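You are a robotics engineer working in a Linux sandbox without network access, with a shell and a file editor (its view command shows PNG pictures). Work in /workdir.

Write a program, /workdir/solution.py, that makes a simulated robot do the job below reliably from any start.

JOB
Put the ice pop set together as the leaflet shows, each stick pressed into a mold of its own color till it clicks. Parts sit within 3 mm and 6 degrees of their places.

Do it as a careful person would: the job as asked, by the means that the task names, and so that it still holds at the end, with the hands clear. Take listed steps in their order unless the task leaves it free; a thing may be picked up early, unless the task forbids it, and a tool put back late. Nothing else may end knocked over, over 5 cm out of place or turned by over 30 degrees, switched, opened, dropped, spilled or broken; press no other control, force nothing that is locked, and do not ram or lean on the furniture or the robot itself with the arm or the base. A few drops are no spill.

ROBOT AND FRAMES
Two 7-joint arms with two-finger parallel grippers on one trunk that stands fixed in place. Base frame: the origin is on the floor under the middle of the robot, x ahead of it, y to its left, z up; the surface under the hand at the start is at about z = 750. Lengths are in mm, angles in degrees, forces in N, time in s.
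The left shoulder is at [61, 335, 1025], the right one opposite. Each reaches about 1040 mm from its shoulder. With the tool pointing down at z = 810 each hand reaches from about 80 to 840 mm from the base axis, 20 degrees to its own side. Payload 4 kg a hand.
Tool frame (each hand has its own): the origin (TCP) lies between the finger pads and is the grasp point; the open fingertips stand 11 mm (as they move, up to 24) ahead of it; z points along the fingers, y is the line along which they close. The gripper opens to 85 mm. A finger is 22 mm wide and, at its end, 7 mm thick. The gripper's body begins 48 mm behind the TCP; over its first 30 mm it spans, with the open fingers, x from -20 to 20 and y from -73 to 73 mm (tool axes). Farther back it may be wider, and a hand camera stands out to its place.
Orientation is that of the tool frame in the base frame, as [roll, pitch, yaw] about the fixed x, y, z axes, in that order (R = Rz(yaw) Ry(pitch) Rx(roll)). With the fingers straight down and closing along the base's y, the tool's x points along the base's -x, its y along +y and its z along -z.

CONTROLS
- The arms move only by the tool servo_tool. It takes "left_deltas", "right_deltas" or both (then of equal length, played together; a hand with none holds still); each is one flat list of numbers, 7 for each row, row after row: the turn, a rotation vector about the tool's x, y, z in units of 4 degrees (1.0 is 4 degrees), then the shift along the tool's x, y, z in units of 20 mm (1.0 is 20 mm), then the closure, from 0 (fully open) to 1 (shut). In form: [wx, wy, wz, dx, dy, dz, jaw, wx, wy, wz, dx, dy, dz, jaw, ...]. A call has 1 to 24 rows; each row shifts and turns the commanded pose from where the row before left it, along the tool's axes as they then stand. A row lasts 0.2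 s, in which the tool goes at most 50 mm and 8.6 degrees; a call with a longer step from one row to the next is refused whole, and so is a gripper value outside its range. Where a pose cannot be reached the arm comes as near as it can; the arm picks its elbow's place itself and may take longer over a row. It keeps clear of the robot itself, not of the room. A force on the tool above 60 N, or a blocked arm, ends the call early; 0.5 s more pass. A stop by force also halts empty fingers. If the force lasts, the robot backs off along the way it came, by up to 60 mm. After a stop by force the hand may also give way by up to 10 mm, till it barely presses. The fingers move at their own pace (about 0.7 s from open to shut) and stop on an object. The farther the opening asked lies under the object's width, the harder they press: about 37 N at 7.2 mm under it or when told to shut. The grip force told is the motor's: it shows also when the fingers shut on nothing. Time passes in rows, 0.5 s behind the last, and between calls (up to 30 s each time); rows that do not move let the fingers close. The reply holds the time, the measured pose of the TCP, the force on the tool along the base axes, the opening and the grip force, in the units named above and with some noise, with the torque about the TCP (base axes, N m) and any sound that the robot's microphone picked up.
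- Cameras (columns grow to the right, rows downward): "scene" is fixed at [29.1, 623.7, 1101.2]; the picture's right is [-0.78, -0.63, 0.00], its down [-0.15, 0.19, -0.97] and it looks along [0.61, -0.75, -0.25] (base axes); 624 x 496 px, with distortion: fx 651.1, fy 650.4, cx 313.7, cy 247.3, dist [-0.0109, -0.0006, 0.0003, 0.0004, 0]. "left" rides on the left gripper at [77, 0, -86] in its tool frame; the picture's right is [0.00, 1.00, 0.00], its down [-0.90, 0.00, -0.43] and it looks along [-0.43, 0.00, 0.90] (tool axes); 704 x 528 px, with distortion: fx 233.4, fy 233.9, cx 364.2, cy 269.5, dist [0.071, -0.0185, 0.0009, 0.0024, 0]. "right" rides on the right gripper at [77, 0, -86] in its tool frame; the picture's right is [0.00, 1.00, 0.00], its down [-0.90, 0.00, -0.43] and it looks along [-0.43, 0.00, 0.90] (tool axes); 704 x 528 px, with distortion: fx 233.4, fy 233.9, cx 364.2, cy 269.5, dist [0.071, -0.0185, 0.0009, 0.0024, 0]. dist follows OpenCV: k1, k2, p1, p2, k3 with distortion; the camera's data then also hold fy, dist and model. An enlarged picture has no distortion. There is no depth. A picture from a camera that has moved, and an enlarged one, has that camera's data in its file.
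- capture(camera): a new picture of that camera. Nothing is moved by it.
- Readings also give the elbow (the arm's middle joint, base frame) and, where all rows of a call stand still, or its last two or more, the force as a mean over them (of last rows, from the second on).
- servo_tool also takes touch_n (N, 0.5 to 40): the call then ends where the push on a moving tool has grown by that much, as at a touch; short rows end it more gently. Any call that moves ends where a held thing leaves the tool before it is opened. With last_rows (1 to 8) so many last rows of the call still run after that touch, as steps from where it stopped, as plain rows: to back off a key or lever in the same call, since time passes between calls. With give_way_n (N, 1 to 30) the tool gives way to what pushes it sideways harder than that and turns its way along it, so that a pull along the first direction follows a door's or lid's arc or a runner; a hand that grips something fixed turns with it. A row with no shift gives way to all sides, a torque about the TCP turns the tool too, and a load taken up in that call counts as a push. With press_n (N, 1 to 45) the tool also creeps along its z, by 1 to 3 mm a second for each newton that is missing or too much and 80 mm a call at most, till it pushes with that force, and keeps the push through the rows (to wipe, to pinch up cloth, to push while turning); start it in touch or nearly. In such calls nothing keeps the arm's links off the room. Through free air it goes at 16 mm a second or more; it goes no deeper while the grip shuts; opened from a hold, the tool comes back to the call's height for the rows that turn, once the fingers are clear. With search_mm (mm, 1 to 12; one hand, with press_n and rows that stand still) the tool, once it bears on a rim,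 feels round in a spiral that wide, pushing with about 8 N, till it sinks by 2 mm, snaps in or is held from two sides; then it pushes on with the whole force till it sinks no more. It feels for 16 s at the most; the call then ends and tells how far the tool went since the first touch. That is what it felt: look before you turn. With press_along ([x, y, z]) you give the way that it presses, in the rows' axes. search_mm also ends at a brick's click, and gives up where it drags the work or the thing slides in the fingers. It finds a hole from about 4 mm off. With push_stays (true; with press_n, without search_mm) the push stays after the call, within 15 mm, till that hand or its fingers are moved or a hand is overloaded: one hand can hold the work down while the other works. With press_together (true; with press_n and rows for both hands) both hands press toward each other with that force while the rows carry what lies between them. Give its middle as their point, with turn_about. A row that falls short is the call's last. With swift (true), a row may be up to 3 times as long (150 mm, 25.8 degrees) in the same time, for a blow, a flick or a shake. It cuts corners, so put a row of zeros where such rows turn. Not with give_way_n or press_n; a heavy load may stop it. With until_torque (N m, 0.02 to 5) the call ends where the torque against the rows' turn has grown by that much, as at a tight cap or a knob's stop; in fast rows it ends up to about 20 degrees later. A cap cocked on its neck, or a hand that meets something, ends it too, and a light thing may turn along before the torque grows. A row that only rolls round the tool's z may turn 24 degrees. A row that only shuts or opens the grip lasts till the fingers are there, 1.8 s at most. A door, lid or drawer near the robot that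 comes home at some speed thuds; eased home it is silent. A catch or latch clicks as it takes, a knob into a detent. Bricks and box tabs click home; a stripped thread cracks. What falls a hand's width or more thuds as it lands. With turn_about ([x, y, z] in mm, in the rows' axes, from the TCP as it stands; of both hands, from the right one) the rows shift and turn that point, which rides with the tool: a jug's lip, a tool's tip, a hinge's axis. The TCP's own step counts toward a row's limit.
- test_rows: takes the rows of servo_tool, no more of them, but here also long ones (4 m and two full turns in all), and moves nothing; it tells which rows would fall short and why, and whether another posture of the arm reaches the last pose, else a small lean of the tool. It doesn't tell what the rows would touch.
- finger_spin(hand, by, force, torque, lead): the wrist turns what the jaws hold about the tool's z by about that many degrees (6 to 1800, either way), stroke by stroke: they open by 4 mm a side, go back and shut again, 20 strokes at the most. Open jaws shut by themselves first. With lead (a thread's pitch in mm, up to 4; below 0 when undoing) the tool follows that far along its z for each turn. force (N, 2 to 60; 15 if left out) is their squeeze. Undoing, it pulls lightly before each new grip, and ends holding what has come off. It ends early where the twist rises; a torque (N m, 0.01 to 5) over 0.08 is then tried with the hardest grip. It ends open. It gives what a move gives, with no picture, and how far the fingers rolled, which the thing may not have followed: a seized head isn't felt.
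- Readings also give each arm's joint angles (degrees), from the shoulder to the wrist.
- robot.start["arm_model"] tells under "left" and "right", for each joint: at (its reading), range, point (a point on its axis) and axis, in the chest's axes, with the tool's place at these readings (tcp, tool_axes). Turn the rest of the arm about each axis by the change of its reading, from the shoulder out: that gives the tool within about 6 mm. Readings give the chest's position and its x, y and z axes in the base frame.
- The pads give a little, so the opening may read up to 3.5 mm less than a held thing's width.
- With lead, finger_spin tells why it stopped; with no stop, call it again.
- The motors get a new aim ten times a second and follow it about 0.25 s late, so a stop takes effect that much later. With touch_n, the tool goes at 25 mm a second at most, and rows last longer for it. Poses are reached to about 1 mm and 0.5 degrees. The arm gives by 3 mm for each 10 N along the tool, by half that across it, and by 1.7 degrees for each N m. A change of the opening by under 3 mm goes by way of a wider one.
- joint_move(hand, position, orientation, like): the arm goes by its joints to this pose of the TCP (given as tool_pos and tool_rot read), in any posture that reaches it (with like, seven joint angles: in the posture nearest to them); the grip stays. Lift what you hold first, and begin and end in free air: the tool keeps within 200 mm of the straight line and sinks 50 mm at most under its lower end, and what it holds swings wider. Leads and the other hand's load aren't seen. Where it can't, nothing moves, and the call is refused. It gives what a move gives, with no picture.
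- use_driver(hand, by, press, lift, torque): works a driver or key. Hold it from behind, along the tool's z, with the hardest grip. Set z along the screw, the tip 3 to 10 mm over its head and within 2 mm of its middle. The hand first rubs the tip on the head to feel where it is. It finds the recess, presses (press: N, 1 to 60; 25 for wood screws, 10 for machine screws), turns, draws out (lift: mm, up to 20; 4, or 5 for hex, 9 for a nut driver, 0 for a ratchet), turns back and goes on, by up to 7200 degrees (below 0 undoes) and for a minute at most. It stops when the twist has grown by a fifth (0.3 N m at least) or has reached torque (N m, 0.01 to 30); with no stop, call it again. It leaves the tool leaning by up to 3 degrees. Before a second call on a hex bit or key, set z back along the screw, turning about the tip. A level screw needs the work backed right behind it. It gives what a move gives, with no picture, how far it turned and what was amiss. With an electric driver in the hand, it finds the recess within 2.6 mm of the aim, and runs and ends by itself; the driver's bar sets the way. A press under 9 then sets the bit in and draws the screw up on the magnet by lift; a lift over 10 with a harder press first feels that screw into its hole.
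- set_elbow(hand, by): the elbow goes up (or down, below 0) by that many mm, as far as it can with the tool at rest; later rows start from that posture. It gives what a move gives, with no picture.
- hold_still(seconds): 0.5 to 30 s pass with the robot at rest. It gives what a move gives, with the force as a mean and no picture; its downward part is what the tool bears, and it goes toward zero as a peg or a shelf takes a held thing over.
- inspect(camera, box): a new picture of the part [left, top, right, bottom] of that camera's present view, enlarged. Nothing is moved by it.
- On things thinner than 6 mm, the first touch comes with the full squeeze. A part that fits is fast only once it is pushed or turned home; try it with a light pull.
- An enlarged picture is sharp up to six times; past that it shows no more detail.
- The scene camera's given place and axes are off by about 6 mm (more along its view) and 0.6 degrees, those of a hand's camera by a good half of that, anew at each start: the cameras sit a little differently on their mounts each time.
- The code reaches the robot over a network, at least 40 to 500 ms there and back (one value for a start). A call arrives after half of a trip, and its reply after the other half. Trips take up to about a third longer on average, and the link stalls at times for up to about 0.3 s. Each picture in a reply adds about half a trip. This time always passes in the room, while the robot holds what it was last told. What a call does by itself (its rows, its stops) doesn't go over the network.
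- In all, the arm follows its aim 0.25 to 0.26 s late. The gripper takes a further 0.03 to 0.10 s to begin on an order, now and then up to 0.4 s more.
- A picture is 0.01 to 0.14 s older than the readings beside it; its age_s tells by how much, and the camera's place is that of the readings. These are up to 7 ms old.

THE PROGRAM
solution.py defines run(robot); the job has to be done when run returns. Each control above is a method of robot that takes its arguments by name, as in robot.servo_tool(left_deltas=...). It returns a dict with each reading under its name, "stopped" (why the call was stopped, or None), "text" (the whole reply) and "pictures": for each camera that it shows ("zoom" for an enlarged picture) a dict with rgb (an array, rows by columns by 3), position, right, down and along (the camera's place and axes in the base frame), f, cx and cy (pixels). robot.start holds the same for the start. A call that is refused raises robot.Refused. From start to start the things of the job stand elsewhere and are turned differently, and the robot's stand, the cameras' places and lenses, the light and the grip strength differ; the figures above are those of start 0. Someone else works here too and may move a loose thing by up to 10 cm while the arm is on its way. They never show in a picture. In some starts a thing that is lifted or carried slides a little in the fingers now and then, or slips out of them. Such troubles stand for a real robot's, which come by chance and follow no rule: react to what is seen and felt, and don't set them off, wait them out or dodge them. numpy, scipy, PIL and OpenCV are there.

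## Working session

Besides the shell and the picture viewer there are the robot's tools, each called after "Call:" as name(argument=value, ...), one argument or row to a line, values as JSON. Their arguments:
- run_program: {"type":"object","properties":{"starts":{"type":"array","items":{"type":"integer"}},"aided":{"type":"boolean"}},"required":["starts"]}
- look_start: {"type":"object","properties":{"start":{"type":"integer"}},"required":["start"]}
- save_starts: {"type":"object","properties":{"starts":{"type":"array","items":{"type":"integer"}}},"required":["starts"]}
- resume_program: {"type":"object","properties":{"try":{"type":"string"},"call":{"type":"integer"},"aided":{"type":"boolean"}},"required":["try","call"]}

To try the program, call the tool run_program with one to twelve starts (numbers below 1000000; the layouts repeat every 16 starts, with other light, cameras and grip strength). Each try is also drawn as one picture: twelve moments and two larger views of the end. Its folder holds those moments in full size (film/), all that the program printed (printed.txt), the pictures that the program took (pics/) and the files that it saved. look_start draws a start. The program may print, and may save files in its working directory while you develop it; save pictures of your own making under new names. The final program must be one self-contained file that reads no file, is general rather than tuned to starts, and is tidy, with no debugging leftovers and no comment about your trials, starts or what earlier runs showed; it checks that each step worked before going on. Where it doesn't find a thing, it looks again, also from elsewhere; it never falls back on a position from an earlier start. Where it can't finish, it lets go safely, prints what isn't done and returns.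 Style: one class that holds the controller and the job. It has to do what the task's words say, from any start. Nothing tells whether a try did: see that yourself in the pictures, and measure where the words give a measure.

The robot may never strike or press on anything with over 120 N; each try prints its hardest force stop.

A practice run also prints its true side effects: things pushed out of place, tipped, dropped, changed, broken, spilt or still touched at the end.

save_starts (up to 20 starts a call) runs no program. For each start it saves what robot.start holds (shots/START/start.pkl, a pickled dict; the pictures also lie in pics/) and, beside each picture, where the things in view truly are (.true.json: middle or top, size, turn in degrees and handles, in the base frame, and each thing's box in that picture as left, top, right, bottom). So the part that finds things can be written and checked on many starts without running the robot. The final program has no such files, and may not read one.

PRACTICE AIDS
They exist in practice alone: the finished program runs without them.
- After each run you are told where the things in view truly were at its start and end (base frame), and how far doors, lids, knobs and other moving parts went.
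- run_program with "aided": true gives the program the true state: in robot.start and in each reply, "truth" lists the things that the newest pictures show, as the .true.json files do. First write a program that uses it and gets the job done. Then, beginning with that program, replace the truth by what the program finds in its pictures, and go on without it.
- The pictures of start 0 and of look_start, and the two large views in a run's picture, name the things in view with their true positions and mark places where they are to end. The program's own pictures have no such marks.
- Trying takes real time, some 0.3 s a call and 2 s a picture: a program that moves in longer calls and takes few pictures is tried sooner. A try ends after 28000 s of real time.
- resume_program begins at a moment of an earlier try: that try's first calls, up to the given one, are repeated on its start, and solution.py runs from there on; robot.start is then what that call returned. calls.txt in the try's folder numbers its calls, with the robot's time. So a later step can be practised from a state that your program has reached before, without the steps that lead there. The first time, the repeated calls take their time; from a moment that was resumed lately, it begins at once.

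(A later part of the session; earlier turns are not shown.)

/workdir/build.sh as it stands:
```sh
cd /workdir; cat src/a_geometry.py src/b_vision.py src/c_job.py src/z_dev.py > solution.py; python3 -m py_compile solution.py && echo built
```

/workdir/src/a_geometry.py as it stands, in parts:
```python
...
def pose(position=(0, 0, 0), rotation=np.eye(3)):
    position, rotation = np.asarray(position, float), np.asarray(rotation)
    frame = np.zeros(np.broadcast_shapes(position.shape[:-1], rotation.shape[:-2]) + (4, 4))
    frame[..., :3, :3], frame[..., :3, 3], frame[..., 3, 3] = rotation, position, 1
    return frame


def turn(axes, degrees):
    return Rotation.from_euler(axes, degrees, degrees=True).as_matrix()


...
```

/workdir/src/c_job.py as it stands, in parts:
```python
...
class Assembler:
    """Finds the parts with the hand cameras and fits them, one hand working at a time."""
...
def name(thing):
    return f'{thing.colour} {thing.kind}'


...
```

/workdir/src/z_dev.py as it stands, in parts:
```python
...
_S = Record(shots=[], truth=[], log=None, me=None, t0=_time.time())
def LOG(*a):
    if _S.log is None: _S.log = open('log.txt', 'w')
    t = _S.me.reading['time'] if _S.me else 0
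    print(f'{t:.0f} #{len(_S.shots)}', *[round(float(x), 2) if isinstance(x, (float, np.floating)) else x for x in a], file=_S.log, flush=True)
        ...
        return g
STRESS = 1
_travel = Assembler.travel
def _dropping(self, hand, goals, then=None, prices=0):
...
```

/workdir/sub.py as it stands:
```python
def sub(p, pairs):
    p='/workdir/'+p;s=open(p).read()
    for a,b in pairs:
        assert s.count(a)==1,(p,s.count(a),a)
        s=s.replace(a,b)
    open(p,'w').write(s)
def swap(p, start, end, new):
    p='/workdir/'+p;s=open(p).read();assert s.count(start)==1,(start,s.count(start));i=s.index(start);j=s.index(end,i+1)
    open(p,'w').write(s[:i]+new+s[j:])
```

```bash
cd /workdir && cat src/b_vision.py
```

```text
# ------------------------------------------------------------------------------- seeing

HAND = 1e4
CELL, PLAN_CORNER, PLAN_CELLS = 3, (150, -720), (240, 480)
# How far a part's three turns and three shifts may be off before a fit.
FREE, SEATED, PLACED = (10, 10, 10, 5, 5, 5), (1, 1, 3, 2, 2, 2), (1, 1, 8, 2, 2, 2)
LEVEL, NUDGED = (.1, .1, 3, 1.2, 1.2, .1), (.1, .1, .7, .7, .7, .1)
HELD_FLAT, HELD_ROUND = (1.2, 4, 1.2, 2, .5, 2), (4, 4, 4, 2, .5, 2)
COLOURED, UNSEEN = 130, 3
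LOG=lambda *a:None


def part(kind, colour, frame):
    return Record(kind=kind, colour=colour, pose=frame, seated=False, moved=False, turned=False)


def bodies(parts):
    return [apply(thing.pose, body) for thing in parts for body in SOLIDS[thing.kind]]


def aimed(eye, target, heading):
    """The tool pose that puts the camera at the eye, with the target clear of the fingers."""
    z = unit(np.subtract(target, eye))
    y = unit(np.cross(z, turn('z', heading)[:, 0]))
    rotation = np.array([np.cross(y, z), y, z]).T @ turn('y', 14)
    return pose(eye - rotation @ MOUNT[:3, 3], rotation)


def colour_maps(rgb):
    """How clearly each pixel has each of the set's colours, in bytes; for white, its brightness."""
    image = cv2.GaussianBlur(rgb.astype('f4'), (0, 0), .7)
    some = image[::6, ::6].reshape(-1, 3) + 1
    grey = some[np.argsort(np.ptp(some, axis=1) / some.max(1) + (some.max(1) < 50))[:len(some) // 2]]
    image /= np.median(grey / grey.mean(1, keepdims=True), axis=0)
    hue, saturation, value = cv2.split(cv2.cvtColor(image, cv2.COLOR_RGB2HSV))
    saturation *= value / (value + 15)
    maps = {name: 255 * np.minimum(saturation / full, 1)
            * np.clip((28 - abs((hue - middle + 180) % 360 - 180)) / 10, 0, 1)
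            for name, (middle, full) in HUES.items()}
    maps['white'] = np.minimum(image.min(2), 255)
    return {name: layer.astype('u1') for name, layer in maps.items()}


def screened(view):
    """The pixels that show a coloured part."""
    return np.max([view.maps[name] for name in HUES], 0) > COLOURED


def lens(view):
    return np.array([[view.f, 0, view.centre[0]], [0, view.f, view.centre[1]], [0, 0, 1]])


def project(view, points):
    local = (points - view.pose[:3, 3]) @ view.pose[:3, :3]
    depth = np.maximum(local[..., 2:], 1)
    return view.centre + view.f * local[..., :2] / depth, depth[..., 0]


def sample(image, pixels, outside):
    flat = pixels.astype('f4').reshape(-1, pixels.shape[-2], 2)
    return cv2.remap(image.astype('f4', copy=False), flat, None, cv2.INTER_LINEAR,
                     borderValue=outside).reshape(pixels.shape[:-1])


def cover(view, solids):
    """For each pixel, the top of the highest solid that it may show; the hands top them all."""
    layers = sorted(((body[..., 2].max(), body) for body in solids), key=lambda layer: layer[0])
    image = np.zeros(view.maps['white'].shape, 'f4')
    for top, body in layers + [(HAND, body) for body in view.hands]:
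        pixels, depth = project(view, body.reshape(-1, 3))
        if depth.max() > 1:
            hull = cv2.convexHull(np.clip(pixels, -2e4, 2e4).astype('i4'))
            cv2.fillConvexPoly(image, hull, float(top))
            cv2.polylines(image, [hull], True, float(top), 3 + int(2 * view.f / depth.mean()))
    return image


def outline(view, thing):
    """Points on a part's outline in a view, and the ways out of the part there in the picture."""
    if thing.kind in RIMS:
        loops = [apply(thing.pose, rim[::-1]) for rim in RIMS[thing.kind]]
    else:
        loops = [body.reshape(-1, 3) for body in bodies([thing])]
        loops = [loop[cv2.convexHull(project(view, loop)[0].astype('f4'), returnPoints=False)[:, 0]]
                 for loop in loops]
    corners = [project(view, loop)[0] for loop in loops]
    outward = [unit(np.roll(loop, -1, 0) - loop)[:, ::-1] * (1, -1) for loop in corners]
    points, ways = [], []
    for index, loop in enumerate(loops):
        spots, edge = along_loop(loop, 4 if thing.kind in RIMS else 2.5)
        pixels, depth = project(view, spots)
        shown = np.ones(len(spots), bool)
        for other in range(0 if thing.kind in RIMS else len(loops)):
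            if other != index:
                beyond = pixels @ outward[other].T - (outward[other] * corners[other]).sum(1)
                shown &= beyond.max(1) > .6 * view.f / depth
        points.append(spots[shown])
        ways.append(outward[index][edge[shown]])
    return np.vstack(points), np.vstack(ways)


def edges(view, thing, covered, reach):
    """Seeks the picture's edge across each visible point of a part's outline.

    Gives the points, the way in space that moves each across its edge, and how far that edge
    is in mm (nan where none lies within reach). In a far view both are scaled down.
    """
    points, ways = outline(view, thing)
    pixels, depth = project(view, points)
    shown = sample(covered, pixels, HAND) < points[:, 2] + 3
    points, ways, pixels, depth = points[shown], ways[shown], pixels[shown], depth[shown]
    if not len(points):
        return points, points, depth
    weight = min(330 / np.median(depth), 1)
    span = np.clip(reach / weight * view.f / np.median(depth), 2.5, 80)
    steps = np.arange(-span - 1, span + 1.01, .5)
    line = sample(view.maps[thing.colour], pixels[:, None] + steps[:, None] * ways[:, None], np.nan)
    drop, steps = np.nan_to_num(line[:, :-4] - line[:, 4:]), steps[2:-2]
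    crests = drop[:, 1:-1] * (drop[:, 1:-1] >= np.maximum(drop[:, :-2], drop[:, 2:]))
    peak = 1 + (crests * np.exp(-.5 * (steps[1:-1] / span) ** 2)).argmax(1)
    before, top, after = (drop[np.arange(len(peak)), peak + k] for k in (-1, 0, 1))
    offset = steps[peak] + (before - after) / np.minimum(before - 2 * top + after, -1e-3) / 4
    found = (top > (9 if thing.colour == 'white' else 32)) & (top >= np.maximum(before, after))
    across = np.c_[ways, -(ways * (pixels - view.centre)).sum(1) / view.f] @ view.pose[:3, :3].T
    return points, weight * across, weight * np.where(found, offset * depth / view.f, np.nan)


def leverage(frame, points, across):
    """How a small motion in a frame's axes moves points across their edges."""
    across = across @ frame[:3, :3]
    return np.c_[np.radians(np.cross(apply(inv(frame), points), across)), across]


def robust_step(rows, offsets, scale, spread, drift):
    """The motion that best closes the offsets, with outliers weighed down and a pull to the start."""
    rows, offsets = rows[np.isfinite(offsets)], offsets[np.isfinite(offsets)]
    step, pull = np.zeros(len(spread)), 1 / np.square(spread)
    for _ in range(4):
        weighed = rows.T / (1 + ((offsets - rows @ step) / scale) ** 2) / (3 * scale) ** 2
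        step = np.linalg.solve(weighed @ rows + np.diag(pull), weighed @ offsets - pull * drift)
    return step


def refine(thing, sights, spread, axes=np.eye(3), reaches=(7, 5, 4, 3, 2, 1.5, 1, 1)):
    """Fits a part's pose to its outline in some views, each given with its cover.

    The spread is how far each turn and shift, in the given axes, may be off. Gives the share
    of the outline that fits; one that can hardly be seen counts as fitting by half.
    """
    drift = np.zeros(6)
    for reach in reaches:
        points, across, offsets = map(np.concatenate, zip(*(
            edges(view, thing, covered, reach) for view, covered in sights)))
        frame = pose(thing.pose[:3, 3], axes)
        step = robust_step(leverage(frame, points, across), offsets, reach / 3, spread, drift)
        thing.pose = frame @ motion(step) @ inv(frame) @ thing.pose
        drift += step
    return ((abs(offsets) < 1.5).sum() + 4) / (len(offsets) + 8)


def calibrate(views, things, mounts):
    """Fits the cameras' mounts together with the poses of some level parts."""
    spread = np.r_[np.tile((1, 1, 1, 5, 5, 8), len(mounts)),
                   np.tile((.02, .02, 5, 10, 10, 1), len(things))]
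    drift = np.zeros(len(spread))
    for reach in (12, 10, 8, 6, 4, 3, 2, 1.5, 1, 1):
        rows, offsets = [], []
        for view in views:
            covered, mount = cover(view, []), list(mounts).index(view.hand)
            for index, thing in enumerate(things, len(mounts)):
                points, across, offset = edges(view, thing, covered, reach)
                row = np.zeros((len(points), len(spread)))
                row[:, 6 * mount:6 * mount + 6] = -leverage(view.pose, points, across)
                row[:, 6 * index:6 * index + 6] = leverage(thing.pose, points, across)
                rows.append(row)
                offsets.append(offset)
        step = robust_step(np.vstack(rows), np.concatenate(offsets), reach / 4, spread, drift)
        drift += step
        moves = iter(motion(step.reshape(-1, 6)))
        for hand in mounts:
            mounts[hand] = mounts[hand] @ next(moves)
        for thing in things:
            thing.pose = thing.pose @ next(moves)
        for view in views:
            view.pose = view.tool @ mounts[view.hand]
    return np.mean(abs(np.concatenate(offsets)) < 1)


def plan_view(view, image, height, outside=0):
    """A picture laid out on the plan's grid, as if all that it shows lay at one height."""
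    grid = np.transpose([(0, CELL, 0, 0), (CELL, 0, 0, 0), (*PLAN_CORNER, height, 1)])
    warp = lens(view) @ inv(view.pose)[:3] @ grid
    return cv2.warpPerspective(image, warp, PLAN_CELLS[::-1], borderValue=outside,
                               flags=cv2.INTER_LINEAR | cv2.WARP_INVERSE_MAP)


def peaks(values, size, least):
    """The cells that top their surroundings, highest first."""
    cells = np.argwhere((values == ndimage.maximum_filter(values, size)) & (values > least))
    return cells[np.argsort(-values[tuple(cells.T)])]


def bright_patches(kind, sights, height):
    """The likeliest level poses of the foot or the plate with its middle at a height."""
    top, total, count = height + RIMS[kind][0][0, 2], 0, .1
    for view, covered in sights:
        shown = plan_view(view, covered, top, HAND) < top + 3
        brightness = np.log(view.maps['white'] + np.float32(10))
        total += shown * plan_view(view, brightness - np.median(brightness), top)
        count += shown
    seen = (count > 1).astype('f4')
    plan = seen * (total / count).astype('f4')
    plan -= cv2.GaussianBlur(plan, (0, 0), 6) / (cv2.GaussianBlur(seen, (0, 0), 6) + .01)
    plan = seen * np.clip(plan, -.15, .15)
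    best, yaws = np.zeros((2, *PLAN_CELLS))
    for yaw in range(-180, 0, 3):
        shape = np.zeros((111, 111), 'f4')
        for index, rim in enumerate(RIMS[kind]):
            corners = (rim @ turn('z', yaw).T)[:, 1::-1] / CELL + 55
            cv2.fillPoly(shape, [(16 * corners).astype('i4')], float(index == 0), shift=4)
        shape -= cv2.GaussianBlur(shape, (0, 0), 6)
        match = cv2.filter2D(plan, -1, shape, borderType=cv2.BORDER_CONSTANT)
        yaws[match > best], best = yaw, np.maximum(best, match)
    return [pose((*PLAN_CORNER + CELL * cell, height), turn('z', yaws[tuple(cell)]))
            for cell in peaks(best, 21, 0)[:5]]


def find_white(kind, views, heights, apart=None):
    """The foot or the plate where its outline best fits the views, apart from the other of them."""
    sights = [(view, np.maximum(cover(view, []), HAND * ndimage.maximum_filter(screened(view), 5)))
              for view in views]
    best, guess = 0, pose()
    for frame in (frame for height in heights for frame in bright_patches(kind, sights, height)):
        if apart is None or norm(frame[:3, 3] - apart.pose[:3, 3]) > 60:
            fits = [refine(part(kind, 'white', frame), [sight], FREE)
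                    for sight in showing(sights, frame[:3, 3])[:4]]
            LOG('white', kind, frame[:3, 3], sum(fits) / max(len(fits), 3))
            if sum(fits) / max(len(fits), 3) > best:
                best, guess = sum(fits) / max(len(fits), 3), frame
    return part(kind, 'white', guess)


def seeds(views, solids, known, board):
    """For each colour, the places on the table where most views show it, apart from known parts."""
    levels = board[2, 3] + np.arange(-21, 135, 2 * CELL)
    ayes = np.zeros((len(levels), *PLAN_CELLS, len(HUES)), 'u1')
    noes = np.zeros_like(ayes)
    for view in views:
        covered = cover(view, solids + bodies(known))
        colours = np.dstack([(view.maps[name] > COLOURED) & (cover(view, bodies(
            thing for thing in known if thing.colour == name)) == 0) for name in HUES]).astype('u1')
        covered[screened(view)] = HAND
        for index, height in enumerate(levels):
            ayes[index] += plan_view(view, colours, height)
            noes[index] += (plan_view(view, covered, height, HAND) < height + 3)[..., None]
    places = {}
    for index, colour in enumerate(HUES):
        votes = ayes[..., index].astype('f4')
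        votes /= votes + 4 * noes[..., index] + .7 * (ayes.max(-1) > 0) + .8 * (ayes.sum(-1, 'u1') - votes) + 1
        votes = (ndimage.gaussian_filter(votes, (1, 2, 2), mode='constant')
                 - ndimage.uniform_filter(votes, (1, 27, 27)))
        cells = peaks(votes, (5, 7, 7), .12)
        points = np.c_[PLAN_CORNER + CELL * cells[:, 1:], levels[cells[:, 0]]]
        x, y, _ = apply(inv(board), points).T
        places[colour] = points[(abs(x) < 615) & (y < 245)]
    return places


@lru_cache(None)
def silhouettes(kind):
    """Points on a part's outline as seen from each polar angle and bearing, ten degrees apart."""
    table = np.ones((19, 10, 4, 36), 'f4')
    for polar, bearing in product(range(19), range(10)):
        camera = pose(rotation=turn('ZY', (10 * bearing, 10 * polar + 180))) @ pose((0, 0, -350))
        points = outline(Record(pose=camera, f=1, centre=0), part(kind, None, pose()))[0]
        table[polar, bearing, :3] = points[np.linspace(0, len(points) - 1, 36).astype(int)].T
    return table


@lru_cache(None)
def attitudes():
    return turn('ZXZ', [(yaw, tilt, roll) for tilt in range(0, 181, 15) for roll in range(0, 180, 30)
                        for yaw in np.arange(0, 360, 15 / max(np.sin(np.radians(tilt)), .01))])


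def misfit_map(view, covered, colour, seed):
    """For each pixel, how badly the outline of a part of that colour near the seed would lie there.

    The first layer holds if nothing hides the outline, the second is the height below which it is hidden.
    """
    mask = (view.maps[colour] > COLOURED).astype('u1')
    size = project(view, seed)[1] / view.f
    inward, outward = (size * cv2.distanceTransform(m, cv2.DIST_L2, 3) for m in (mask, 1 - mask))
    cost = np.minimum(inward, 6) + np.minimum(outward, 10)
    hidden = np.where(mask | (outward < UNSEEN), 0, np.where(screened(view), HAND, covered))
    return np.dstack([np.where(covered < HAND, cost, UNSEEN), hidden]).astype('f4')


def misfit(kind, frames, maps):
    """How badly a part's outline fits the views' misfit maps, for each of many poses."""
    total = 0
    for view, layers in maps:
        eye = unit(((view.pose[:3, 3] - frames[:, None, :3, 3]) @ frames[:, :3, :3])[:, 0])
        angles = np.degrees([np.arccos(eye[:, 2]), np.arctan2(abs(eye[:, 1]), abs(eye[:, 0]))])
        camera = (np.vstack([lens(view) @ inv(view.pose)[:3], (0, 0, 1, 0)]) @ frames).astype('f4')
        camera[..., :2] *= np.where(eye[:, None, :2] < 0, -1, 1)
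        points = camera @ silhouettes(kind)[tuple(np.rint(angles / 10).astype(int))]
        x, y, depth, height = points.swapaxes(0, 1)
        cost, hidden = cv2.split(cv2.remap(layers, x / depth, y / depth, cv2.INTER_NEAREST,
                                           borderValue=(UNSEEN, 0)))
        total += np.where(height < hidden, UNSEEN, cost).mean(1)
    return total / len(maps)


def likeliest_pose(kind, maps, seed, floor):
    """The least misfit of a part round a seed point and above a floor, and the pose that has it."""
    random, half = np.random.default_rng(0), surface(kind, 8)[:, 2].max()
    trials = pose(seed, attitudes())[:, None] @ pose([(0, 0, z) for z in range(-30, 31, 10)])
    for size, keep in zip(np.geomspace(1, .15, 12), (60, 45, 30, 24, 20, 16, 12, 10, 8, 6, 4, 2)):
        costs = misfit(kind, trials.reshape(-1, 4, 4), maps).reshape(trials.shape[:2])
        costs += np.maximum(floor - 3 - trials[..., 2, 3] + half * abs(trials[..., 2, 2]), 0) / 5
        order = np.argsort(costs.min(1))[:keep]
        frames = trials[order, costs.argmin(1)[order]]
        steps = random.normal(size=(40, 6)) * (7, 7, 16, 4, 4, 4) * size
        trials = frames[:, None] @ motion(np.vstack([np.zeros(6), steps]))
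    return costs.min(), frames[0]


def showing(sights, point):
    """Those of the views with their covers that have a point in the picture."""
    near = sorted(sights, key=lambda sight: norm(sight[0].pose[:3, 3] - point))
    return [(view, covered) for view, covered in near
            if sample(covered, project(view, point[None])[0], HAND)[0] < HAND][:6]


def is_new(thing, known):
    return all(norm(thing.pose[:3, 3] - other.pose[:3, 3]) > 14 for other in known)


def find_coloured(views, solids, known, missing, board, least_fit):
    """Finds missing parts, given as (kind, colour), among known solids and parts."""
    sights = [(view, cover(view, solids + bodies(known))) for view in views]
    found, missing = [], list(missing)
    for colour, places in seeds(views, solids, known, board).items():
        for seed in places[:10]:
            kinds = sorted({kind for kind, hue in missing if hue == colour})
            near = showing(sights, seed)
            if not kinds or len(near) < 2 or any(
                    norm(apply(thing.pose, surface(thing.kind, 8)) - seed, axis=1).min() < 14
                    for thing in found if thing.colour == colour):
                continue
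            maps = [(view, misfit_map(view, covered, colour, seed)) for view, covered in near]
            x, y, _ = apply(inv(board), seed[None])[0]
            floor = board[2, 3] - (13 if abs(x) < 365 and -45 < y < 195 else 25)
            guesses = [(*likeliest_pose(kind, maps, seed, floor), kind) for kind in kinds]
            _, frame, kind = min(guesses, key=lambda guess: guess[0])
            thing = part(kind, colour, frame)
            thing.fit = refine(thing, near, FREE)
            LOG(colour, seed, len(near), [(g[2][0], round(float(g[0]), 2)) for g in guesses], round(thing.fit, 2))
            if thing.fit > least_fit and is_new(thing, known + found):
                lay_flat(thing, near, thing.fit)
                found.append(thing)
                missing.remove((thing.kind, colour))
    return found


def lay_flat(thing, sights, fit):
    """Rolls a lying part, round enough to hide a slight roll, onto its flat side if that fits too."""
    roll = np.degrees(np.arctan(thing.pose[2, 0] / (thing.pose[2, 1] + 1e-9)))
    if thing.kind == 'mold' and abs(thing.pose[2, 2]) < .2 and abs(roll) < 10:
        flat = part(thing.kind, thing.colour, thing.pose @ pose(rotation=turn('z', -roll)))
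        if refine(flat, sights, NUDGED, reaches=(2, 1.5, 1)) > fit - .03:
            thing.pose = flat.pose


def find_held(thing, sights, tool):
    """Fits a part to where the fingers had it, or to where it has slid between them."""
    pads, expected = tool @ pose((0, 0, 12)), thing.pose
    spread = HELD_ROUND if thing.kind == 'mold' else HELD_FLAT
    fit = refine(thing, sights, spread, tool[:3, :3])
    if fit < .8:
        white = thing.kind in RIMS
        angles, shifts = (range(-12, 13, 12), range(-10, 11, 10)) if white else (
            range(-180, 180, 6), range(-24, 25, 4))
        slides = np.array(list(product([0], angles, [0], shifts, [0], shifts)))
        frames = pads @ motion(slides) @ inv(pads) @ expected
        if not white:
            maps = [(view, misfit_map(view, covered, thing.colour, expected[:3, 3]))
                    for view, covered in sights]
            costs = misfit(thing.kind, frames, maps) + norm(slides, axis=1) / 200
            frames = frames[np.argsort(costs)[:6]]
        for frame in frames:
            slid = part(thing.kind, thing.colour, frame)
            better = refine(slid, sights, spread, tool[:3, :3])
            if better > fit + .06:
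                fit, thing.pose = better, slid.pose
    return fit


def read_panel(view, page):
    """The colours of the six molds in the leaflet's view from above, or None if it is unclear."""
    grid = np.stack(np.meshgrid(np.arange(0., 240), np.arange(0., 150), 0), -1)[:, :, 0]
    pixels = project(view, apply(page, grid))[0]
    colours = [name for name in HUES if name != 'blue']
    maps = np.array([cv2.blur(sample(view.maps[name], pixels, 0), (13, 7)) for name in colours])
    spots, gaps = (np.array([np.roll(maps, (-round(y * down), -round(x * .535)), (1, 2))
                             for x, y in HOLES]) for down in (.5, 0))
    match = spots.max(1).min(0) - gaps.max((0, 1))
    row, column = np.unravel_index(match.argmax(), match.shape)
    layout = [colours[index] for index in spots[:, :, row, column].argmax(1)]
    LOG('leaflet', row, column, match.max(), layout)
    return layout if match.max() > 70 and sorted(layout) == sorted(2 * colours) else None
```

```bash
cd /workdir && cp -r src src_v4 && cat > e.py <<'EOF'
from sub import sub
sub('src/z_dev.py', [("STRESS = 1\n", """STRESS, SKEW = 0, 1
_press = Assembler.press_home
def _skewed(self, plan):
    if SKEW and plan.thing.kind == 'stick' and not plan.thing.turned and _S.rng.random() < .6:
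        by = _S.rng.choice([-9, -6, 6, 9]); LOG('FORCED SKEW', name(plan.thing), by)
        plan.target = plan.target @ pose(rotation=turn('z', by))
    return _press(self, plan)
Assembler.press_home = _skewed
""")])
EOF
python3 e.py && sh build.sh
```

```text
built
```

Call:
run_program(
  starts=[34,35,36],
  aided=true,
)

```text
start 34: the program ran to its end; ended at 2464 s after 1014 calls; force stops 0; side effects: none; picture: runs/016_start34/film.png
truly, at the start (base frame, mm): blue stand leg middle [743.0, 205.0, 804.0], turned -90.0 degrees; blue stand leg middle [743.0, -145.0, 804.0], turned -90.0 degrees; white rack plate middle [748.0, 30.0, 776.0], turned -90.0 degrees; red ice pop mold middle [679.0, 432.0, 805.0], turned 80.0 degrees; yellow ice pop mold middle [788.0, 281.0, 805.0], turned -91.0 degrees; green ice pop mold middle [710.0, 287.0, 805.0], turned 164.0 degrees; green ice pop mold middle [460.0, 363.0, 793.0], turned -131.0 degrees; red ice pop mold middle [519.0, 446.0, 805.0], turned -94.0 degrees; yellow ice pop mold middle [463.0, 178.0, 793.0], turned -112.0 degrees; red ice pop stick middle [511.0, -327.0, 779.0], turned 170.0 degrees; yellow ice pop stick middle [631.0, -365.0, 779.0], turned -58.0 degrees; green ice pop stick middle [593.0, -339.0, 779.0], turned -11.0 degrees; green ice pop stick middle [753.0, -190.0, 779.0], turned 108.0 degrees; red ice pop stick middle [709.0, -304.0, 779.0], turned -45.0 degrees; yellow ice pop stick middle [661.0, -299.0, 778.0], turned -146.0 degrees; ice pop stand foot middle [588.0, 30.0, 775.0], turned -90.0 degrees
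truly, at the end (base frame, mm): blue stand leg middle [596.0, -75.0, 810.0], turned -88.0 degrees; blue stand leg middle [589.0, 141.0, 810.0], turned -88.0 degrees; white rack plate middle [592.0, 33.0, 852.0], turned -88.0 degrees; red ice pop mold middle [560.0, 32.0, 817.0], turned 98.0 degrees; yellow ice pop mold middle [562.0, -33.0, 817.0], turned -88.0 degrees; green ice pop mold middle [626.0, -30.0, 817.0], turned 97.0 degrees; green ice pop mold middle [557.0, 95.0, 817.0], turned 93.0 degrees; red ice pop mold middle [622.0, 97.0, 817.0], turned 96.0 degrees; yellow ice pop mold middle [624.0, 33.0, 817.0], turned 96.0 degrees; red ice pop stick middle [560.0, 32.0, 858.0], turned 92.0 degrees; yellow ice pop stick middle [562.0, -32.0, 858.0], turned -89.0 degrees; green ice pop stick middle [626.0, -29.0, 858.0], turned 91.0 degrees; green ice pop stick middle [557.0, 95.0, 858.0], turned 91.0 degrees; red ice pop stick middle [621.0, 98.0, 858.0], turned 91.0 degrees; yellow ice pop stick middle [624.0, 33.0, 858.0], turned -89.0 degrees
the yellow stick may not sit in its place; looking again
the yellow mold is no longer where it was; looking again
the left hand fell short of its aim; letting go
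the yellow stick does not lie in the hand as it should; looking again
the yellow stick does not lie in the hand as it should; letting go
the left hand fell short of its aim; looking again
the left hand fell short of its aim; letting go
the yellow mold is no longer where it was; looking again
the yellow mold is no longer where it was; looking again
the left hand missed the yellow stick; looking again
the red stick may not sit in its place; looking again
The set is put together.

start 35: the program ran to its end; ended at 1204 s after 512 calls; force stops 0; side effects: none; picture: runs/016_start35/film.png
truly, at the start (base frame, mm): blue stand leg middle [743.0, 205.0, 804.0], turned -90.0 degrees; blue stand leg middle [743.0, -145.0, 804.0], turned -90.0 degrees; white rack plate middle [748.0, 30.0, 776.0], turned -90.0 degrees; red ice pop mold middle [712.0, 369.0, 805.0], turned 137.0 degrees; yellow ice pop mold middle [513.0, 443.0, 805.0], turned 12.0 degrees; green ice pop mold middle [462.0, 56.0, 793.0], turned 16.0 degrees; green ice pop mold middle [496.0, 352.0, 805.0], turned -99.0 degrees; red ice pop mold middle [701.0, 288.0, 805.0], turned 17.0 degrees; yellow ice pop mold middle [468.0, 171.0, 793.0], turned -57.0 degrees; red ice pop stick middle [698.0, -199.0, 779.0], turned -152.0 degrees; yellow ice pop stick middle [672.0, -385.0, 779.0], turned -44.0 degrees; green ice pop stick middle [548.0, -354.0, 779.0], turned -130.0 degrees; green ice pop stick middle [671.0, -275.0, 779.0], turned -169.0 degrees; red ice pop stick middle [423.0, -202.0, 767.0], turned 157.0 degrees; yellow ice pop stick middle [467.0, -234.0, 767.0], turned -3.0 degrees; ice pop stand foot middle [588.0, 30.0, 775.0], turned -90.0 degrees
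truly, at the end (base frame, mm): blue stand leg middle [589.0, -78.0, 810.0], turned -90.0 degrees; blue stand leg middle [589.0, 138.0, 810.0], turned -90.0 degrees; white rack plate middle [589.0, 30.0, 852.0], turned -90.0 degrees; red ice pop mold middle [620.0, 95.0, 817.0], turned -89.0 degrees; yellow ice pop mold middle [621.0, 30.0, 817.0], turned -95.0 degrees; green ice pop mold middle [621.0, -33.0, 817.0], turned 92.0 degrees; green ice pop mold middle [556.0, 94.0, 817.0], turned 96.0 degrees; red ice pop mold middle [557.0, 30.0, 817.0], turned -95.0 degrees; yellow ice pop mold middle [557.0, -34.0, 817.0], turned 96.0 degrees; red ice pop stick middle [557.0, 30.0, 858.0], turned 90.0 degrees; yellow ice pop stick middle [621.0, 30.0, 858.0], turned 90.0 degrees; green ice pop stick middle [621.0, -33.0, 858.0], turned 89.0 degrees; green ice pop stick middle [556.0, 94.0, 858.0], turned 90.0 degrees; red ice pop stick middle [620.0, 95.0, 858.0], turned 91.0 degrees; yellow ice pop stick middle [556.0, -34.0, 858.0], turned 89.0 degrees
The set is put together.

start 36: the program ran to its end; ended at 1729 s after 705 calls; force stops 0; side effects: none; picture: runs/016_start36/film.png
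truly, at the start (base frame, mm): blue stand leg middle [743.0, 105.0, 804.0], turned -90.0 degrees; blue stand leg middle [743.0, -245.0, 804.0], turned -90.0 degrees; white rack plate middle [748.0, -70.0, 776.0], turned -90.0 degrees; red ice pop mold middle [540.0, 439.0, 763.0], turned 138.0 degrees; yellow ice pop mold middle [675.0, 304.0, 805.0], turned 12.0 degrees; green ice pop mold middle [496.0, 273.0, 805.0], turned 55.0 degrees; green ice pop mold middle [498.0, 161.0, 805.0], turned 176.0 degrees; red ice pop mold middle [481.0, -18.0, 793.0], turned 110.0 degrees; yellow ice pop mold middle [473.0, 74.0, 793.0], turned 88.0 degrees; red ice pop stick middle [475.0, -247.0, 770.0], turned 178.0 degrees; yellow ice pop stick middle [510.0, -176.0, 777.0], turned 93.0 degrees; green ice pop stick middle [778.0, -351.0, 779.0], turned -113.0 degrees; green ice pop stick middle [709.0, -336.0, 779.0], turned -154.0 degrees; red ice pop stick middle [627.0, -209.0, 780.0], turned -72.0 degrees; yellow ice pop stick middle [711.0, -456.0, 779.0], turned 113.0 degrees; ice pop stand foot middle [588.0, -70.0, 775.0], turned -90.0 degrees
truly, at the end (base frame, mm): blue stand leg middle [589.0, -178.0, 810.0], turned -90.0 degrees; blue stand leg middle [588.0, 38.0, 810.0], turned -90.0 degrees; white rack plate middle [589.0, -71.0, 852.0], turned -90.0 degrees; red ice pop mold middle [620.0, -6.0, 817.0], turned 90.0 degrees; yellow ice pop mold middle [556.0, -135.0, 817.0], turned 91.0 degrees; green ice pop mold middle [621.0, -134.0, 817.0], turned 95.0 degrees; green ice pop mold middle [557.0, -6.0, 817.0], turned -84.0 degrees; red ice pop mold middle [556.0, -71.0, 817.0], turned 86.0 degrees; yellow ice pop mold middle [621.0, -71.0, 817.0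], turned -90.0 degrees; red ice pop stick middle [556.0, -70.0, 858.0], turned 92.0 degrees; yellow ice pop stick middle [662.0, -120.0, 780.0], turned -115.0 degrees; green ice pop stick middle [557.0, -7.0, 858.0], turned 90.0 degrees; green ice pop stick middle [621.0, -134.0, 858.0], turned 89.0 degrees; red ice pop stick middle [619.0, -7.0, 858.0], turned -85.0 degrees; yellow ice pop stick middle [620.0, -71.0, 858.0], turned 91.0 degrees
the blue leg slipped out; looking again
the blue leg is no longer where it was; looking again
the yellow stick slipped out; looking again
Not done: yellow stick
```

```bash
cd /workdir && for r in 34 35 36; do echo == $r; grep -E 'PRINT|FORCED|askew|draw in|placed|PLAN' runs/016_start$r/log.txt | grep -v 'mold \[' | cut -c1-200 | tail -60; done
```

```text
== 34
486 #65 placed 0.96 [ 0.2  0.2  2.1  0.5 -0.6 -0.2] err [0.3 1.2 0.1] tilt 1/0
517 #70 placed 0.96 [-0.5  0.6 -1.1  0.  -0.8  0.7] err [-0.1 -0.2  0.4] tilt 1/0
517 #70 PLAN yellow stick [ 661.4 -298.1  777.9] right 22.0 29.0 6.2 [ 0.   0.9 -0.5] [620.2  29.4 858.4] True 517.4
558 #73 FORCED SKEW yellow stick -9
569 #75 placed 0.96 [ -0.6  -0.1 -10.7  -0.5   0.3  -0.5] err [ 0.7  0.  -0.2] tilt 0/0
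569 #75 PRINT the yellow stick may not sit in its place; looking again
625 #87 PLAN yellow stick [620.   30.5 858.1] left 11.0 25.0 0.3 [ 0.3  0.  -1. ] [620.4  30.  858. ] True 625.4
649 #90 PRINT the yellow mold is no longer where it was; looking again
670 #92 PRINT the left hand fell short of its aim; letting go
728 #104 PLAN yellow stick [757.6 122.5 845.7] left 11.0 25.0 6.3 [-0.5  0.  -0.9] [727.1 300.5 810.1] False 727.9
788 #107 PRINT the yellow stick does not lie in the hand as it should; looking again
808 #109 PRINT the yellow stick does not lie in the hand as it should; letting go
876 #121 PLAN yellow stick [755.4 300.5 846.4] left 11.0 25.0 6.2 [ 0.3  0.  -1. ] [757.8 120.6 810.1] False 876.2
938 #124 PRINT the left hand fell short of its aim; looking again
960 #126 PRINT the left hand fell short of its aim; letting go
1024 #138 PLAN yellow stick [755.6 119.6 846.4] left 22.0 36.0 4.8 [-0.  -0.9 -0.5] [757.1 300.6 779.3] False 1024.4
1111 #143 PRINT the yellow mold is no longer where it was; looking again
1295 #163 placed 0.62 [ 0.  -0.   3.4 -0.4 -1.   3.6] err [-0.1 -0.5  3.9] tilt 1/0
1295 #163 askew (np.float64(-12.672054387487234), np.float64(50.8))
1306 #165 PRINT the yellow mold is no longer where it was; looking again
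1362 #177 PLAN yellow stick [590.4  69.2 865. ] left 12.2 26.2 5.9 [-0. -1. -0.] [757.9  90.6 779.3] False 1362.4
1398 #178 PRINT the left hand missed the yellow stick; looking again
1458 #190 PLAN yellow stick [590.3  67.6 864.5] left 12.2 26.2 6.0 [-0.  -1.  -0.3] [757.8 120.6 779.3] False 1457.7
1500 #193 PLAN yellow stick [757.8 120.6 779.3] left 22.0 36.0 4.4 [-0.  -0.7 -0.7] [623.3  33.  858.3] True 1500.1
1529 #196 FORCED SKEW yellow stick -9
1540 #198 placed 0.91 [ 0.1  0.1 -5.9  0.3 -0.1  0.3] err [-0.7 -0.   0.7] tilt 1/1
1540 #198 askew (np.float64(-19.615808404481285), np.float64(11.0))
1562 #201 placed 0.82 [-0.1  0.2  1.   0.9 -0.4 -0.4] err [ 0.6  0.6 -0. ] tilt 1/0
1562 #201 PLAN red stick [ 709.4 -304.2  779.5] right 22.0 36.0 3.4 [0.  1.  0.3] [ 759.5 -329.4  779.3] False 1562.2
1611 #204 PLAN red stick [ 759.5 -329.4  779.3] right 22.0 36.0 1.4 [ 0.   1.  -0.3] [621.   96.9 858.5] True 1611.4
1642 #207 FORCED SKEW red stick -9
1665 #209 placed 0.94 [ -0.6   0.1 -10.1   0.2   0.4  -0.6] err [ 0.4 -0.1 -0.1] tilt 0/1
1665 #209 PRINT the red stick may not sit in its place; looking again
1728 #221 PLAN red stick [621.6  97.8 858.1] left 11.0 25.0 -19.9 [ 0.  0. -1.] [621.   98.  857.9] True 1728.5
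1779 #224 placed 0.92 [ 0.1 -0.3  0.3  0.4  0.8 -0.4] err [ 0.8  0.6 -0.4] tilt 1/1
1779 #224 PLAN green stick [ 593.8 -339.3  780.1] right 6.0 20.0 9.0 [-0. -1.  0.] [ 759.5 -329.4  779.3] False 1779.1
1848 #227 PLAN green stick [ 759.5 -329.4  779.3] right 22.0 36.0 1.8 [-0.  -1.  -0.3] [625.3 -29.9 858. ] True 1847.5
1862 #228 draw in [ 0.  29.1  0. ] 30
1881 #230 FORCED SKEW green stick -6
1892 #232 placed 0.95 [ 0.2 -0.3 -5.9  0.5  0.5 -0.2] err [-0.2  0.4 -0.2] tilt 1/1
1892 #232 askew (np.float64(-19.845488917010243), np.float64(11.0))
1918 #235 placed 0.93 [-0.1  0.3  0.3 -0.1 -0.1 -0.4] err [-0.6 -0.2 -0.4] tilt 1/1
1918 #235 PLAN red stick [ 511.7 -326.8  780.1] right 12.2 26.2 5.5 [0.  1.  0.3] [ 399.3 -270.8  767.3] False 1918.5
1960 #238 PLAN red stick [ 399.3 -270.8  767.3] right 22.0 36.0 2.0 [ 0.   1.  -0.3] [559.2  31.9 857.2] True 1960.4
1972 #239 draw in [26.3  0.   0. ] 30
1993 #241 FORCED SKEW red stick -9
2004 #243 placed 0.95 [-0.4  0.2 -9.1 -0.3  1.1  0.9] err [0.  0.2 0.2] tilt 0/1
2004 #243 askew (np.float64(-19.80572504110297), np.float64(11.0))
2025 #246 placed 0.93 [-0.6  0.3  0.1 -0.3  0.7  0.4] err [ 0.6  0.2 -0.3] tilt 0/0
2025 #246 PLAN yellow stick [ 632.1 -365.5  779.9] right 12.2 26.2 7.1 [0.  1.  0.3] [ 729.5 -329.5  779.3] False 2025.4
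2050 #247 draw in [ 0.  49.9  0. ] 80
2077 #249 PLAN yellow stick [ 729.5 -329.5  779.3] right 22.0 36.0 4.4 [0. 1. 0.] [561.3 -32.  857.3] True 2076.7
2119 #254 placed 0.94 [-0.1  0.  -2.4  0.2  0.3  0.3] err [ 0.8 -0.4 -0.4] tilt 1/0
2119 #254 PLAN green stick [ 752.8 -189.8  779.4] right 12.2 26.2 34.1 [0.  0.9 0.5] [ 759.2 -239.4  779.3] False 2118.8
2185 #257 PLAN green stick [ 759.2 -239.4  779.3] right 22.0 36.0 31.6 [0.  0.9 0.5] [ 759.3 -269.4  779.3] False 2185.1
2252 #260 PLAN green stick [ 759.3 -269.4  779.3] right 22.0 36.0 30.8 [0.  0.9 0.5] [ 759.4 -299.4  779.3] False 2251.7
2311 #263 PLAN green stick [ 759.4 -299.4  779.3] right 22.0 36.0 4.2 [0.  0.9 0.5] [ 729.4 -299.5  779.3] False 2310.7
2348 #266 PLAN green stick [ 729.4 -299.5  779.3] right 22.0 36.0 3.1 [0. 1. 0.] [557.1  95.9 857.2] True 2347.6
2390 #271 placed 0.85 [-0.6  0.1  0.5 -1.   0.6  1. ] err [0.1 1.1 0.2] tilt 0/0
2464 #283 PRINT The set is put together.
== 35
142 #25 PLAN blue leg [ 743.2 -145.4  803.9] right 8 22 0.4 [-0.3  0.  -1. ] [588.  138.  809.6] True 141.6
204 #30 placed 0.95 [-0.  -0.1  0.  -0.7  0.5 -0.6] err [ 0.1 -0.1 -1. ] tilt 0/0
204 #30 PLAN blue leg [743.8 204.  801.3] left 8 22 0.8 [ 0.3  0.  -1. ] [586.6 -77.7 809.6] True 204.1
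250 #35 placed 0.96 [ 0.1  0.2  0.5  0.  -0.1 -0.6] err [ 0.1 -0.5 -1.1] tilt 0/0
250 #35 PLAN white plate [747.8  29.7 775.4] left 10 24 0.6 [ 0.5  0.  -0.9] [587.6  29.6 851.5] True 250.0
286 #40 placed 0.92 [-0.1  0.  -0.1  0.5  0.7 -0.3] err [-0.3 -0.  -0.8] tilt 0/0
330 #45 placed 0.96 [ 0.5  0.1 -0.1  0.3  0.4  0.2] err [-0.4 -0.2 -0.5] tilt 0/0
370 #50 placed 0.97 [ 0.1 -0.  -0.   0.6 -0.9  0.2] err [-0.2 -0.3 -0.8] tilt 0/0
423 #55 placed 0.96 [-0.2  0.1  1.5 -0.3  0.7 -0.8] err [-0.4  0.1 -1.3] tilt 0/0
483 #60 placed 0.96 [-0.2  0.2  3.6  1.7 -0.2 -0.3] err [-0.  -0.7 -1.1] tilt 0/0
483 #60 askew (np.float64(-18.787374953162452), np.float64(30.6))
502 #63 placed 0.96 [-0.2  0.1 -0.1  0.6  0.4 -0.4] err [ 0.6 -0.6 -1.2] tilt 0/0
549 #68 placed 0.97 [-0.7  0.1  0.6  0.5 -0.6  0.4] err [ 0.5 -0.1 -0.7] tilt 0/0
596 #73 placed 0.95 [-0.1  0.   0.5  0.6 -0.   0. ] err [-0.1  0.6 -0.7] tilt 0/0
596 #73 PLAN red stick [ 423.  -202.   767.1] right 22.0 29.0 4.7 [ 0.   1.  -0.3] [619.8  93.7 857.5] True 596.5
662 #78 placed 0.83 [-0.1  0.3 -0.7 -0.7 -1.3  1.7] err [-1.3 -0.5  1.2] tilt 0/1
662 #78 PLAN yellow stick [ 671.4 -384.3  778.6] right 22.0 29.0 5.4 [ 0.   0.9 -0.5] [619.7  29.4 857.3] True 662.4
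685 #79 draw in [ 0.  88.5  0. ] 80
713 #81 FORCED SKEW yellow stick 9
724 #83 placed 0.84 [ 0.1 -0.2  4.1 -0.3 -0.3  2. ] err [-1.1 -0.3  1.3] tilt 0/0
724 #83 askew (np.float64(-19.823553369812593), np.float64(11.0))
752 #86 placed 0.82 [ 0.5 -0.4 -1.   0.1 -0.2  0.5] err [ 0.  -0.8 -0.2] tilt 1/0
752 #86 PLAN green stick [ 548.1 -353.3  779. ] right 12.2 26.2 5.2 [-0.  -1.   0.3] [ 397.7 -149.9  766.9] False 752.3
774 #87 draw in [ 0.  37.5  0. ] 80
804 #89 PLAN green stick [ 397.7 -149.9  766.9] right 22.0 36.0 2.1 [-0.  -1.  -0.3] [619.6 -35.1 857.3] True 804.1
817 #90 draw in [40.9  0.   0. ] 30
859 #94 placed 0.9 [-0.5 -0.1 -1.5  1.9  0.2  1.9] err [-1.4 -0.1  1.2] tilt 1/1
859 #94 PLAN red stick [ 697.5 -198.9  779.1] right 22.0 36.0 3.5 [0. 1. 0.] [555.5  29.2 857. ] True 859.0
899 #97 FORCED SKEW red stick 6
911 #99 placed 0.79 [-0.1  0.1  4.4 -0.7  1.   0.8] err [-1.  -0.3 -0.1] tilt 0/0
911 #99 askew (np.float64(-19.83114848390872), np.float64(11.0))
938 #102 placed 0.9 [ 0.1  0.2 -0.9  0.2  0.8 -0.3] err [-0.2 -1.2 -1.2] tilt 0/0
938 #102 PLAN yellow stick [ 467.4 -234.3  767.1] right 22.0 29.0 4.9 [-0. -1. -0.] [555.9 -34.7 856.9] True 937.5
974 #105 FORCED SKEW yellow stick -6
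986 #107 placed 0.82 [-0.1  0.  -6.6  1.1 -0.3  1.2] err [-0.5  0.4  0.1] tilt 0/1
986 #107 askew (np.float64(-19.887007362220277), np.float64(11.0))
1013 #110 placed 0.84 [-0.1 -0.1 -0.8  0.5 -0.7  0.7] err [-0.1 -0.3 -0.4] tilt 0/0
1013 #110 PLAN green stick [ 670.6 -274.9  779.2] right 12.2 26.2 4.4 [ 0.   1.  -0.3] [ 757.5 -300.5  778.9] False 1013.4
1056 #113 PLAN green stick [ 757.5 -300.5  778.9] right 22.0 36.0 1.7 [ 0.   1.  -0.3] [556.   93.9 857.2] True 1056.2
1086 #116 FORCED SKEW green stick -6
1098 #118 placed 0.86 [-0.2  0.3 -4.4 -2.   0.1  2.1] err [-0.9  1.5  1.3] tilt 0/0
1098 #118 askew (np.float64(-19.759964384930697), np.float64(11.0))
1127 #121 placed 0.92 [-0.4 -0.1  1.4 -0.6 -0.1  0.6] err [-0.1  0.  -0.2] tilt 0/0
1204 #133 PRINT The set is put together.
== 36
128 #25 PLAN yellow stick [ 510.2 -176.4  776.2] right 22.0 36.0 1.7 [-0.  -1.  -0.3] [ 398.2 -130.   767.1] False 128.2
188 #28 PLAN red stick [ 627.7 -209.5  779.4] right 22.0 36.0 2.4 [0.  1.  0.3] [ 398.8 -400.   767.1] False 187.9
224 #31 PLAN blue leg [ 743.4 -244.5  803.5] right 8 22 0.3 [-0.3  0.  -1. ] [587.9  38.  809.7] True 224.4
279 #36 placed 0.97 [ 0.1 -0.2  0.3  0.4  0.2 -0.2] err [-0.2  0.2 -0.6] tilt 0/0
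279 #36 PLAN blue leg [743.2 105.7 803.9] left 8 22 0.8 [ 0.3  0.  -1. ] [ 587.6 -177.6  809.4] True 279.1
311 #37 PRINT the blue leg slipped out; looking again
375 #49 PLAN blue leg [795.1 106.1 796.1] left 8 22 39.3 [-0.5  0.   0.9] [757.5 230.7 796.8] False 375.3
505 #55 PLAN blue leg [757.5 230.7 796.8] left 8 22 38.6 [-0.7  0.   0.7] [757.6 200.7 796.8] False 505.2
541 #57 PRINT the blue leg is no longer where it was; looking again
596 #69 PLAN blue leg [744.8 226.  786.8] left 8 22 9.8 [-1.   0.   0.3] [727.5 230.7 787. ] False 595.5
660 #72 PLAN blue leg [727.5 230.7 787. ] left 8 22 3.8 [-1.  0. -0.] [ 588.  -177.9  809.8] True 659.5
725 #77 placed 0.96 [ 0.3 -0.3  1.2 -1.3  0.2 -0.4] err [ 0.4  0.3 -0.6] tilt 0/0
725 #77 PLAN white plate [747.4 -69.7 776.4] right 10 24 0.9 [-0.5  0.  -0.9] [587.5 -70.6 852. ] True 724.8
770 #82 placed 0.95 [-0.1 -0.2  0.  -0.1  0.5 -0.4] err [ 0.2  0.4 -0.3] tilt 0/0
807 #87 placed 0.97 [-0.1 -0.2 -0.4 -0.2  0.8  0.3] err [ 0.4  0.1 -0.2] tilt 0/0
852 #92 placed 0.96 [-0.4  0.  -0.7  0.3 -0.  -0.2] err [ 0.3  0.2 -0.5] tilt 0/0
903 #97 placed 0.97 [ 0.3  0.1 -0.5  0.9 -1.   0.3] err [ 0.7  0.3 -0.3] tilt 0/0
942 #102 placed 0.82 [-0.1 -0.1  0.  -0.8  0.  -0.6] err [-0.2  0.1 -0.8] tilt 0/0
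985 #107 placed 0.97 [-0.7 -0.2  0.4 -0.3 -0.6  0.4] err [-0.3  0.2 -0.1] tilt 1/0
1004 #108 draw in [   0. -143.    0.] 55
1034 #112 placed 0.96 [ 0.  -0.2  3.5  0.6  0.   0.2] err [-0.5 -0.1  0. ] tilt 0/0
1034 #112 askew (np.float64(-18.579435602645887), np.float64(30.6))
1058 #115 placed 0.96 [-0.  -0.1  0.5  0.1  0.1 -0.1] err [ 0.5  0.4 -0.3] tilt 0/0
1058 #115 PLAN red stick [ 399.6 -400.1  767.5] right 22.0 36.0 2.7 [ 0.   1.  -0.3] [619.2  -6.5 857.8] True 1057.7
1103 #118 FORCED SKEW red stick 9
1122 #120 placed 0.93 [-0.2 -0.2  6.4 -0.2 -0.1  0.2] err [ 0.3 -0.4  0. ] tilt 0/1
1122 #120 askew (np.float64(-19.839960338434242), np.float64(11.0))
1147 #123 placed 0.91 [ 0.3  0.  -1.5 -1.1 -0.4 -0.2] err [ 0.   0.5 -0.3] tilt 1/1
1147 #123 PLAN green stick [ 709.  -336.1  779.7] right 22.0 36.0 3.6 [-0.  -1.  -0.3] [ 620.6 -134.   857.8] True 1147.1
1180 #126 FORCED SKEW green stick -9
1191 #128 placed 0.95 [ 0.5 -0.2 -7.4  0.3 -1.   0.6] err [0.  0.3 0.5] tilt 0/1
1191 #128 askew (np.float64(-19.95635681463241), np.float64(11.0))
1215 #131 placed 0.93 [ 0.1  0.1  0.1  0.3 -0.7 -0.5] err [-0.3 -0.7 -0.7] tilt 0/1
1215 #131 PLAN yellow stick [ 398.4 -129.5  767.6] right 22.0 36.0 3.4 [-0.  -1.   0.3] [ 398.2 -130.   767.1] False 1215.3
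1266 #134 PLAN yellow stick [ 398.2 -130.   767.1] right 22.0 36.0 2.3 [-0.  -1.  -0.3] [620.2 -70.4 857.7] True 1265.9
1288 #135 PRINT the yellow stick slipped out; looking again
1345 #147 PLAN yellow stick [ 711.1 -455.6  779.4] right 22.0 36.0 5.8 [-0.  -1.   0.3] [ 398.7 -370.   767.1] False 1344.8
1416 #150 PLAN yellow stick [ 398.7 -370.   767.1] right 22.0 36.0 3.3 [-0.  -1.  -0.3] [620.7 -69.9 858. ] True 1416.0
1459 #155 placed 0.95 [-0.  -0.2 -1.7 -0.7 -1.1  0.5] err [0.4 0.3 0.4] tilt 1/1
1459 #155 PLAN green stick [ 777.6 -351.4  779.8] right 22.0 36.0 2.0 [-0.  -1.  -0.3] [556.2  -6.4 857.1] True 1459.2
1492 #158 FORCED SKEW green stick -9
1505 #160 placed 0.95 [ 0.9 -0.2 -8.3 -1.1 -1.3  1. ] err [0.7 0.5 0.1] tilt 0/0
1505 #160 askew (np.float64(-19.87070895041618), np.float64(11.0))
1531 #163 placed 0.92 [ 0.4  0.   0.5  0.1 -0.4  0.7] err [-0.2 -0.3 -0.2] tilt 0/0
1531 #163 PLAN red stick [ 474.9 -246.7  769.3] left 22.0 36.0 6.6 [-0.  -1.   0.3] [ 398.4 -220.   767.1] False 1530.7
1585 #166 PLAN red stick [ 398.4 -220.   767.1] left 22.0 36.0 1.9 [-0.  -1.  -0.3] [556.7 -70.4 857.2] True 1585.0
1612 #169 FORCED SKEW red stick 9
1631 #171 placed 0.92 [ 0.6 -0.1  8.4  0.4 -1.   1.8] err [ 0.  -0.9  1. ] tilt 0/0
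1631 #171 askew (np.float64(-19.77671513556141), np.float64(11.0))
1656 #174 placed 0.82 [ 0.3  0.1  1.8  1.1 -0.1  0.2] err [ 0.2  0.8 -0.7] tilt 0/0
1729 #186 PRINT Not done: yellow stick
```

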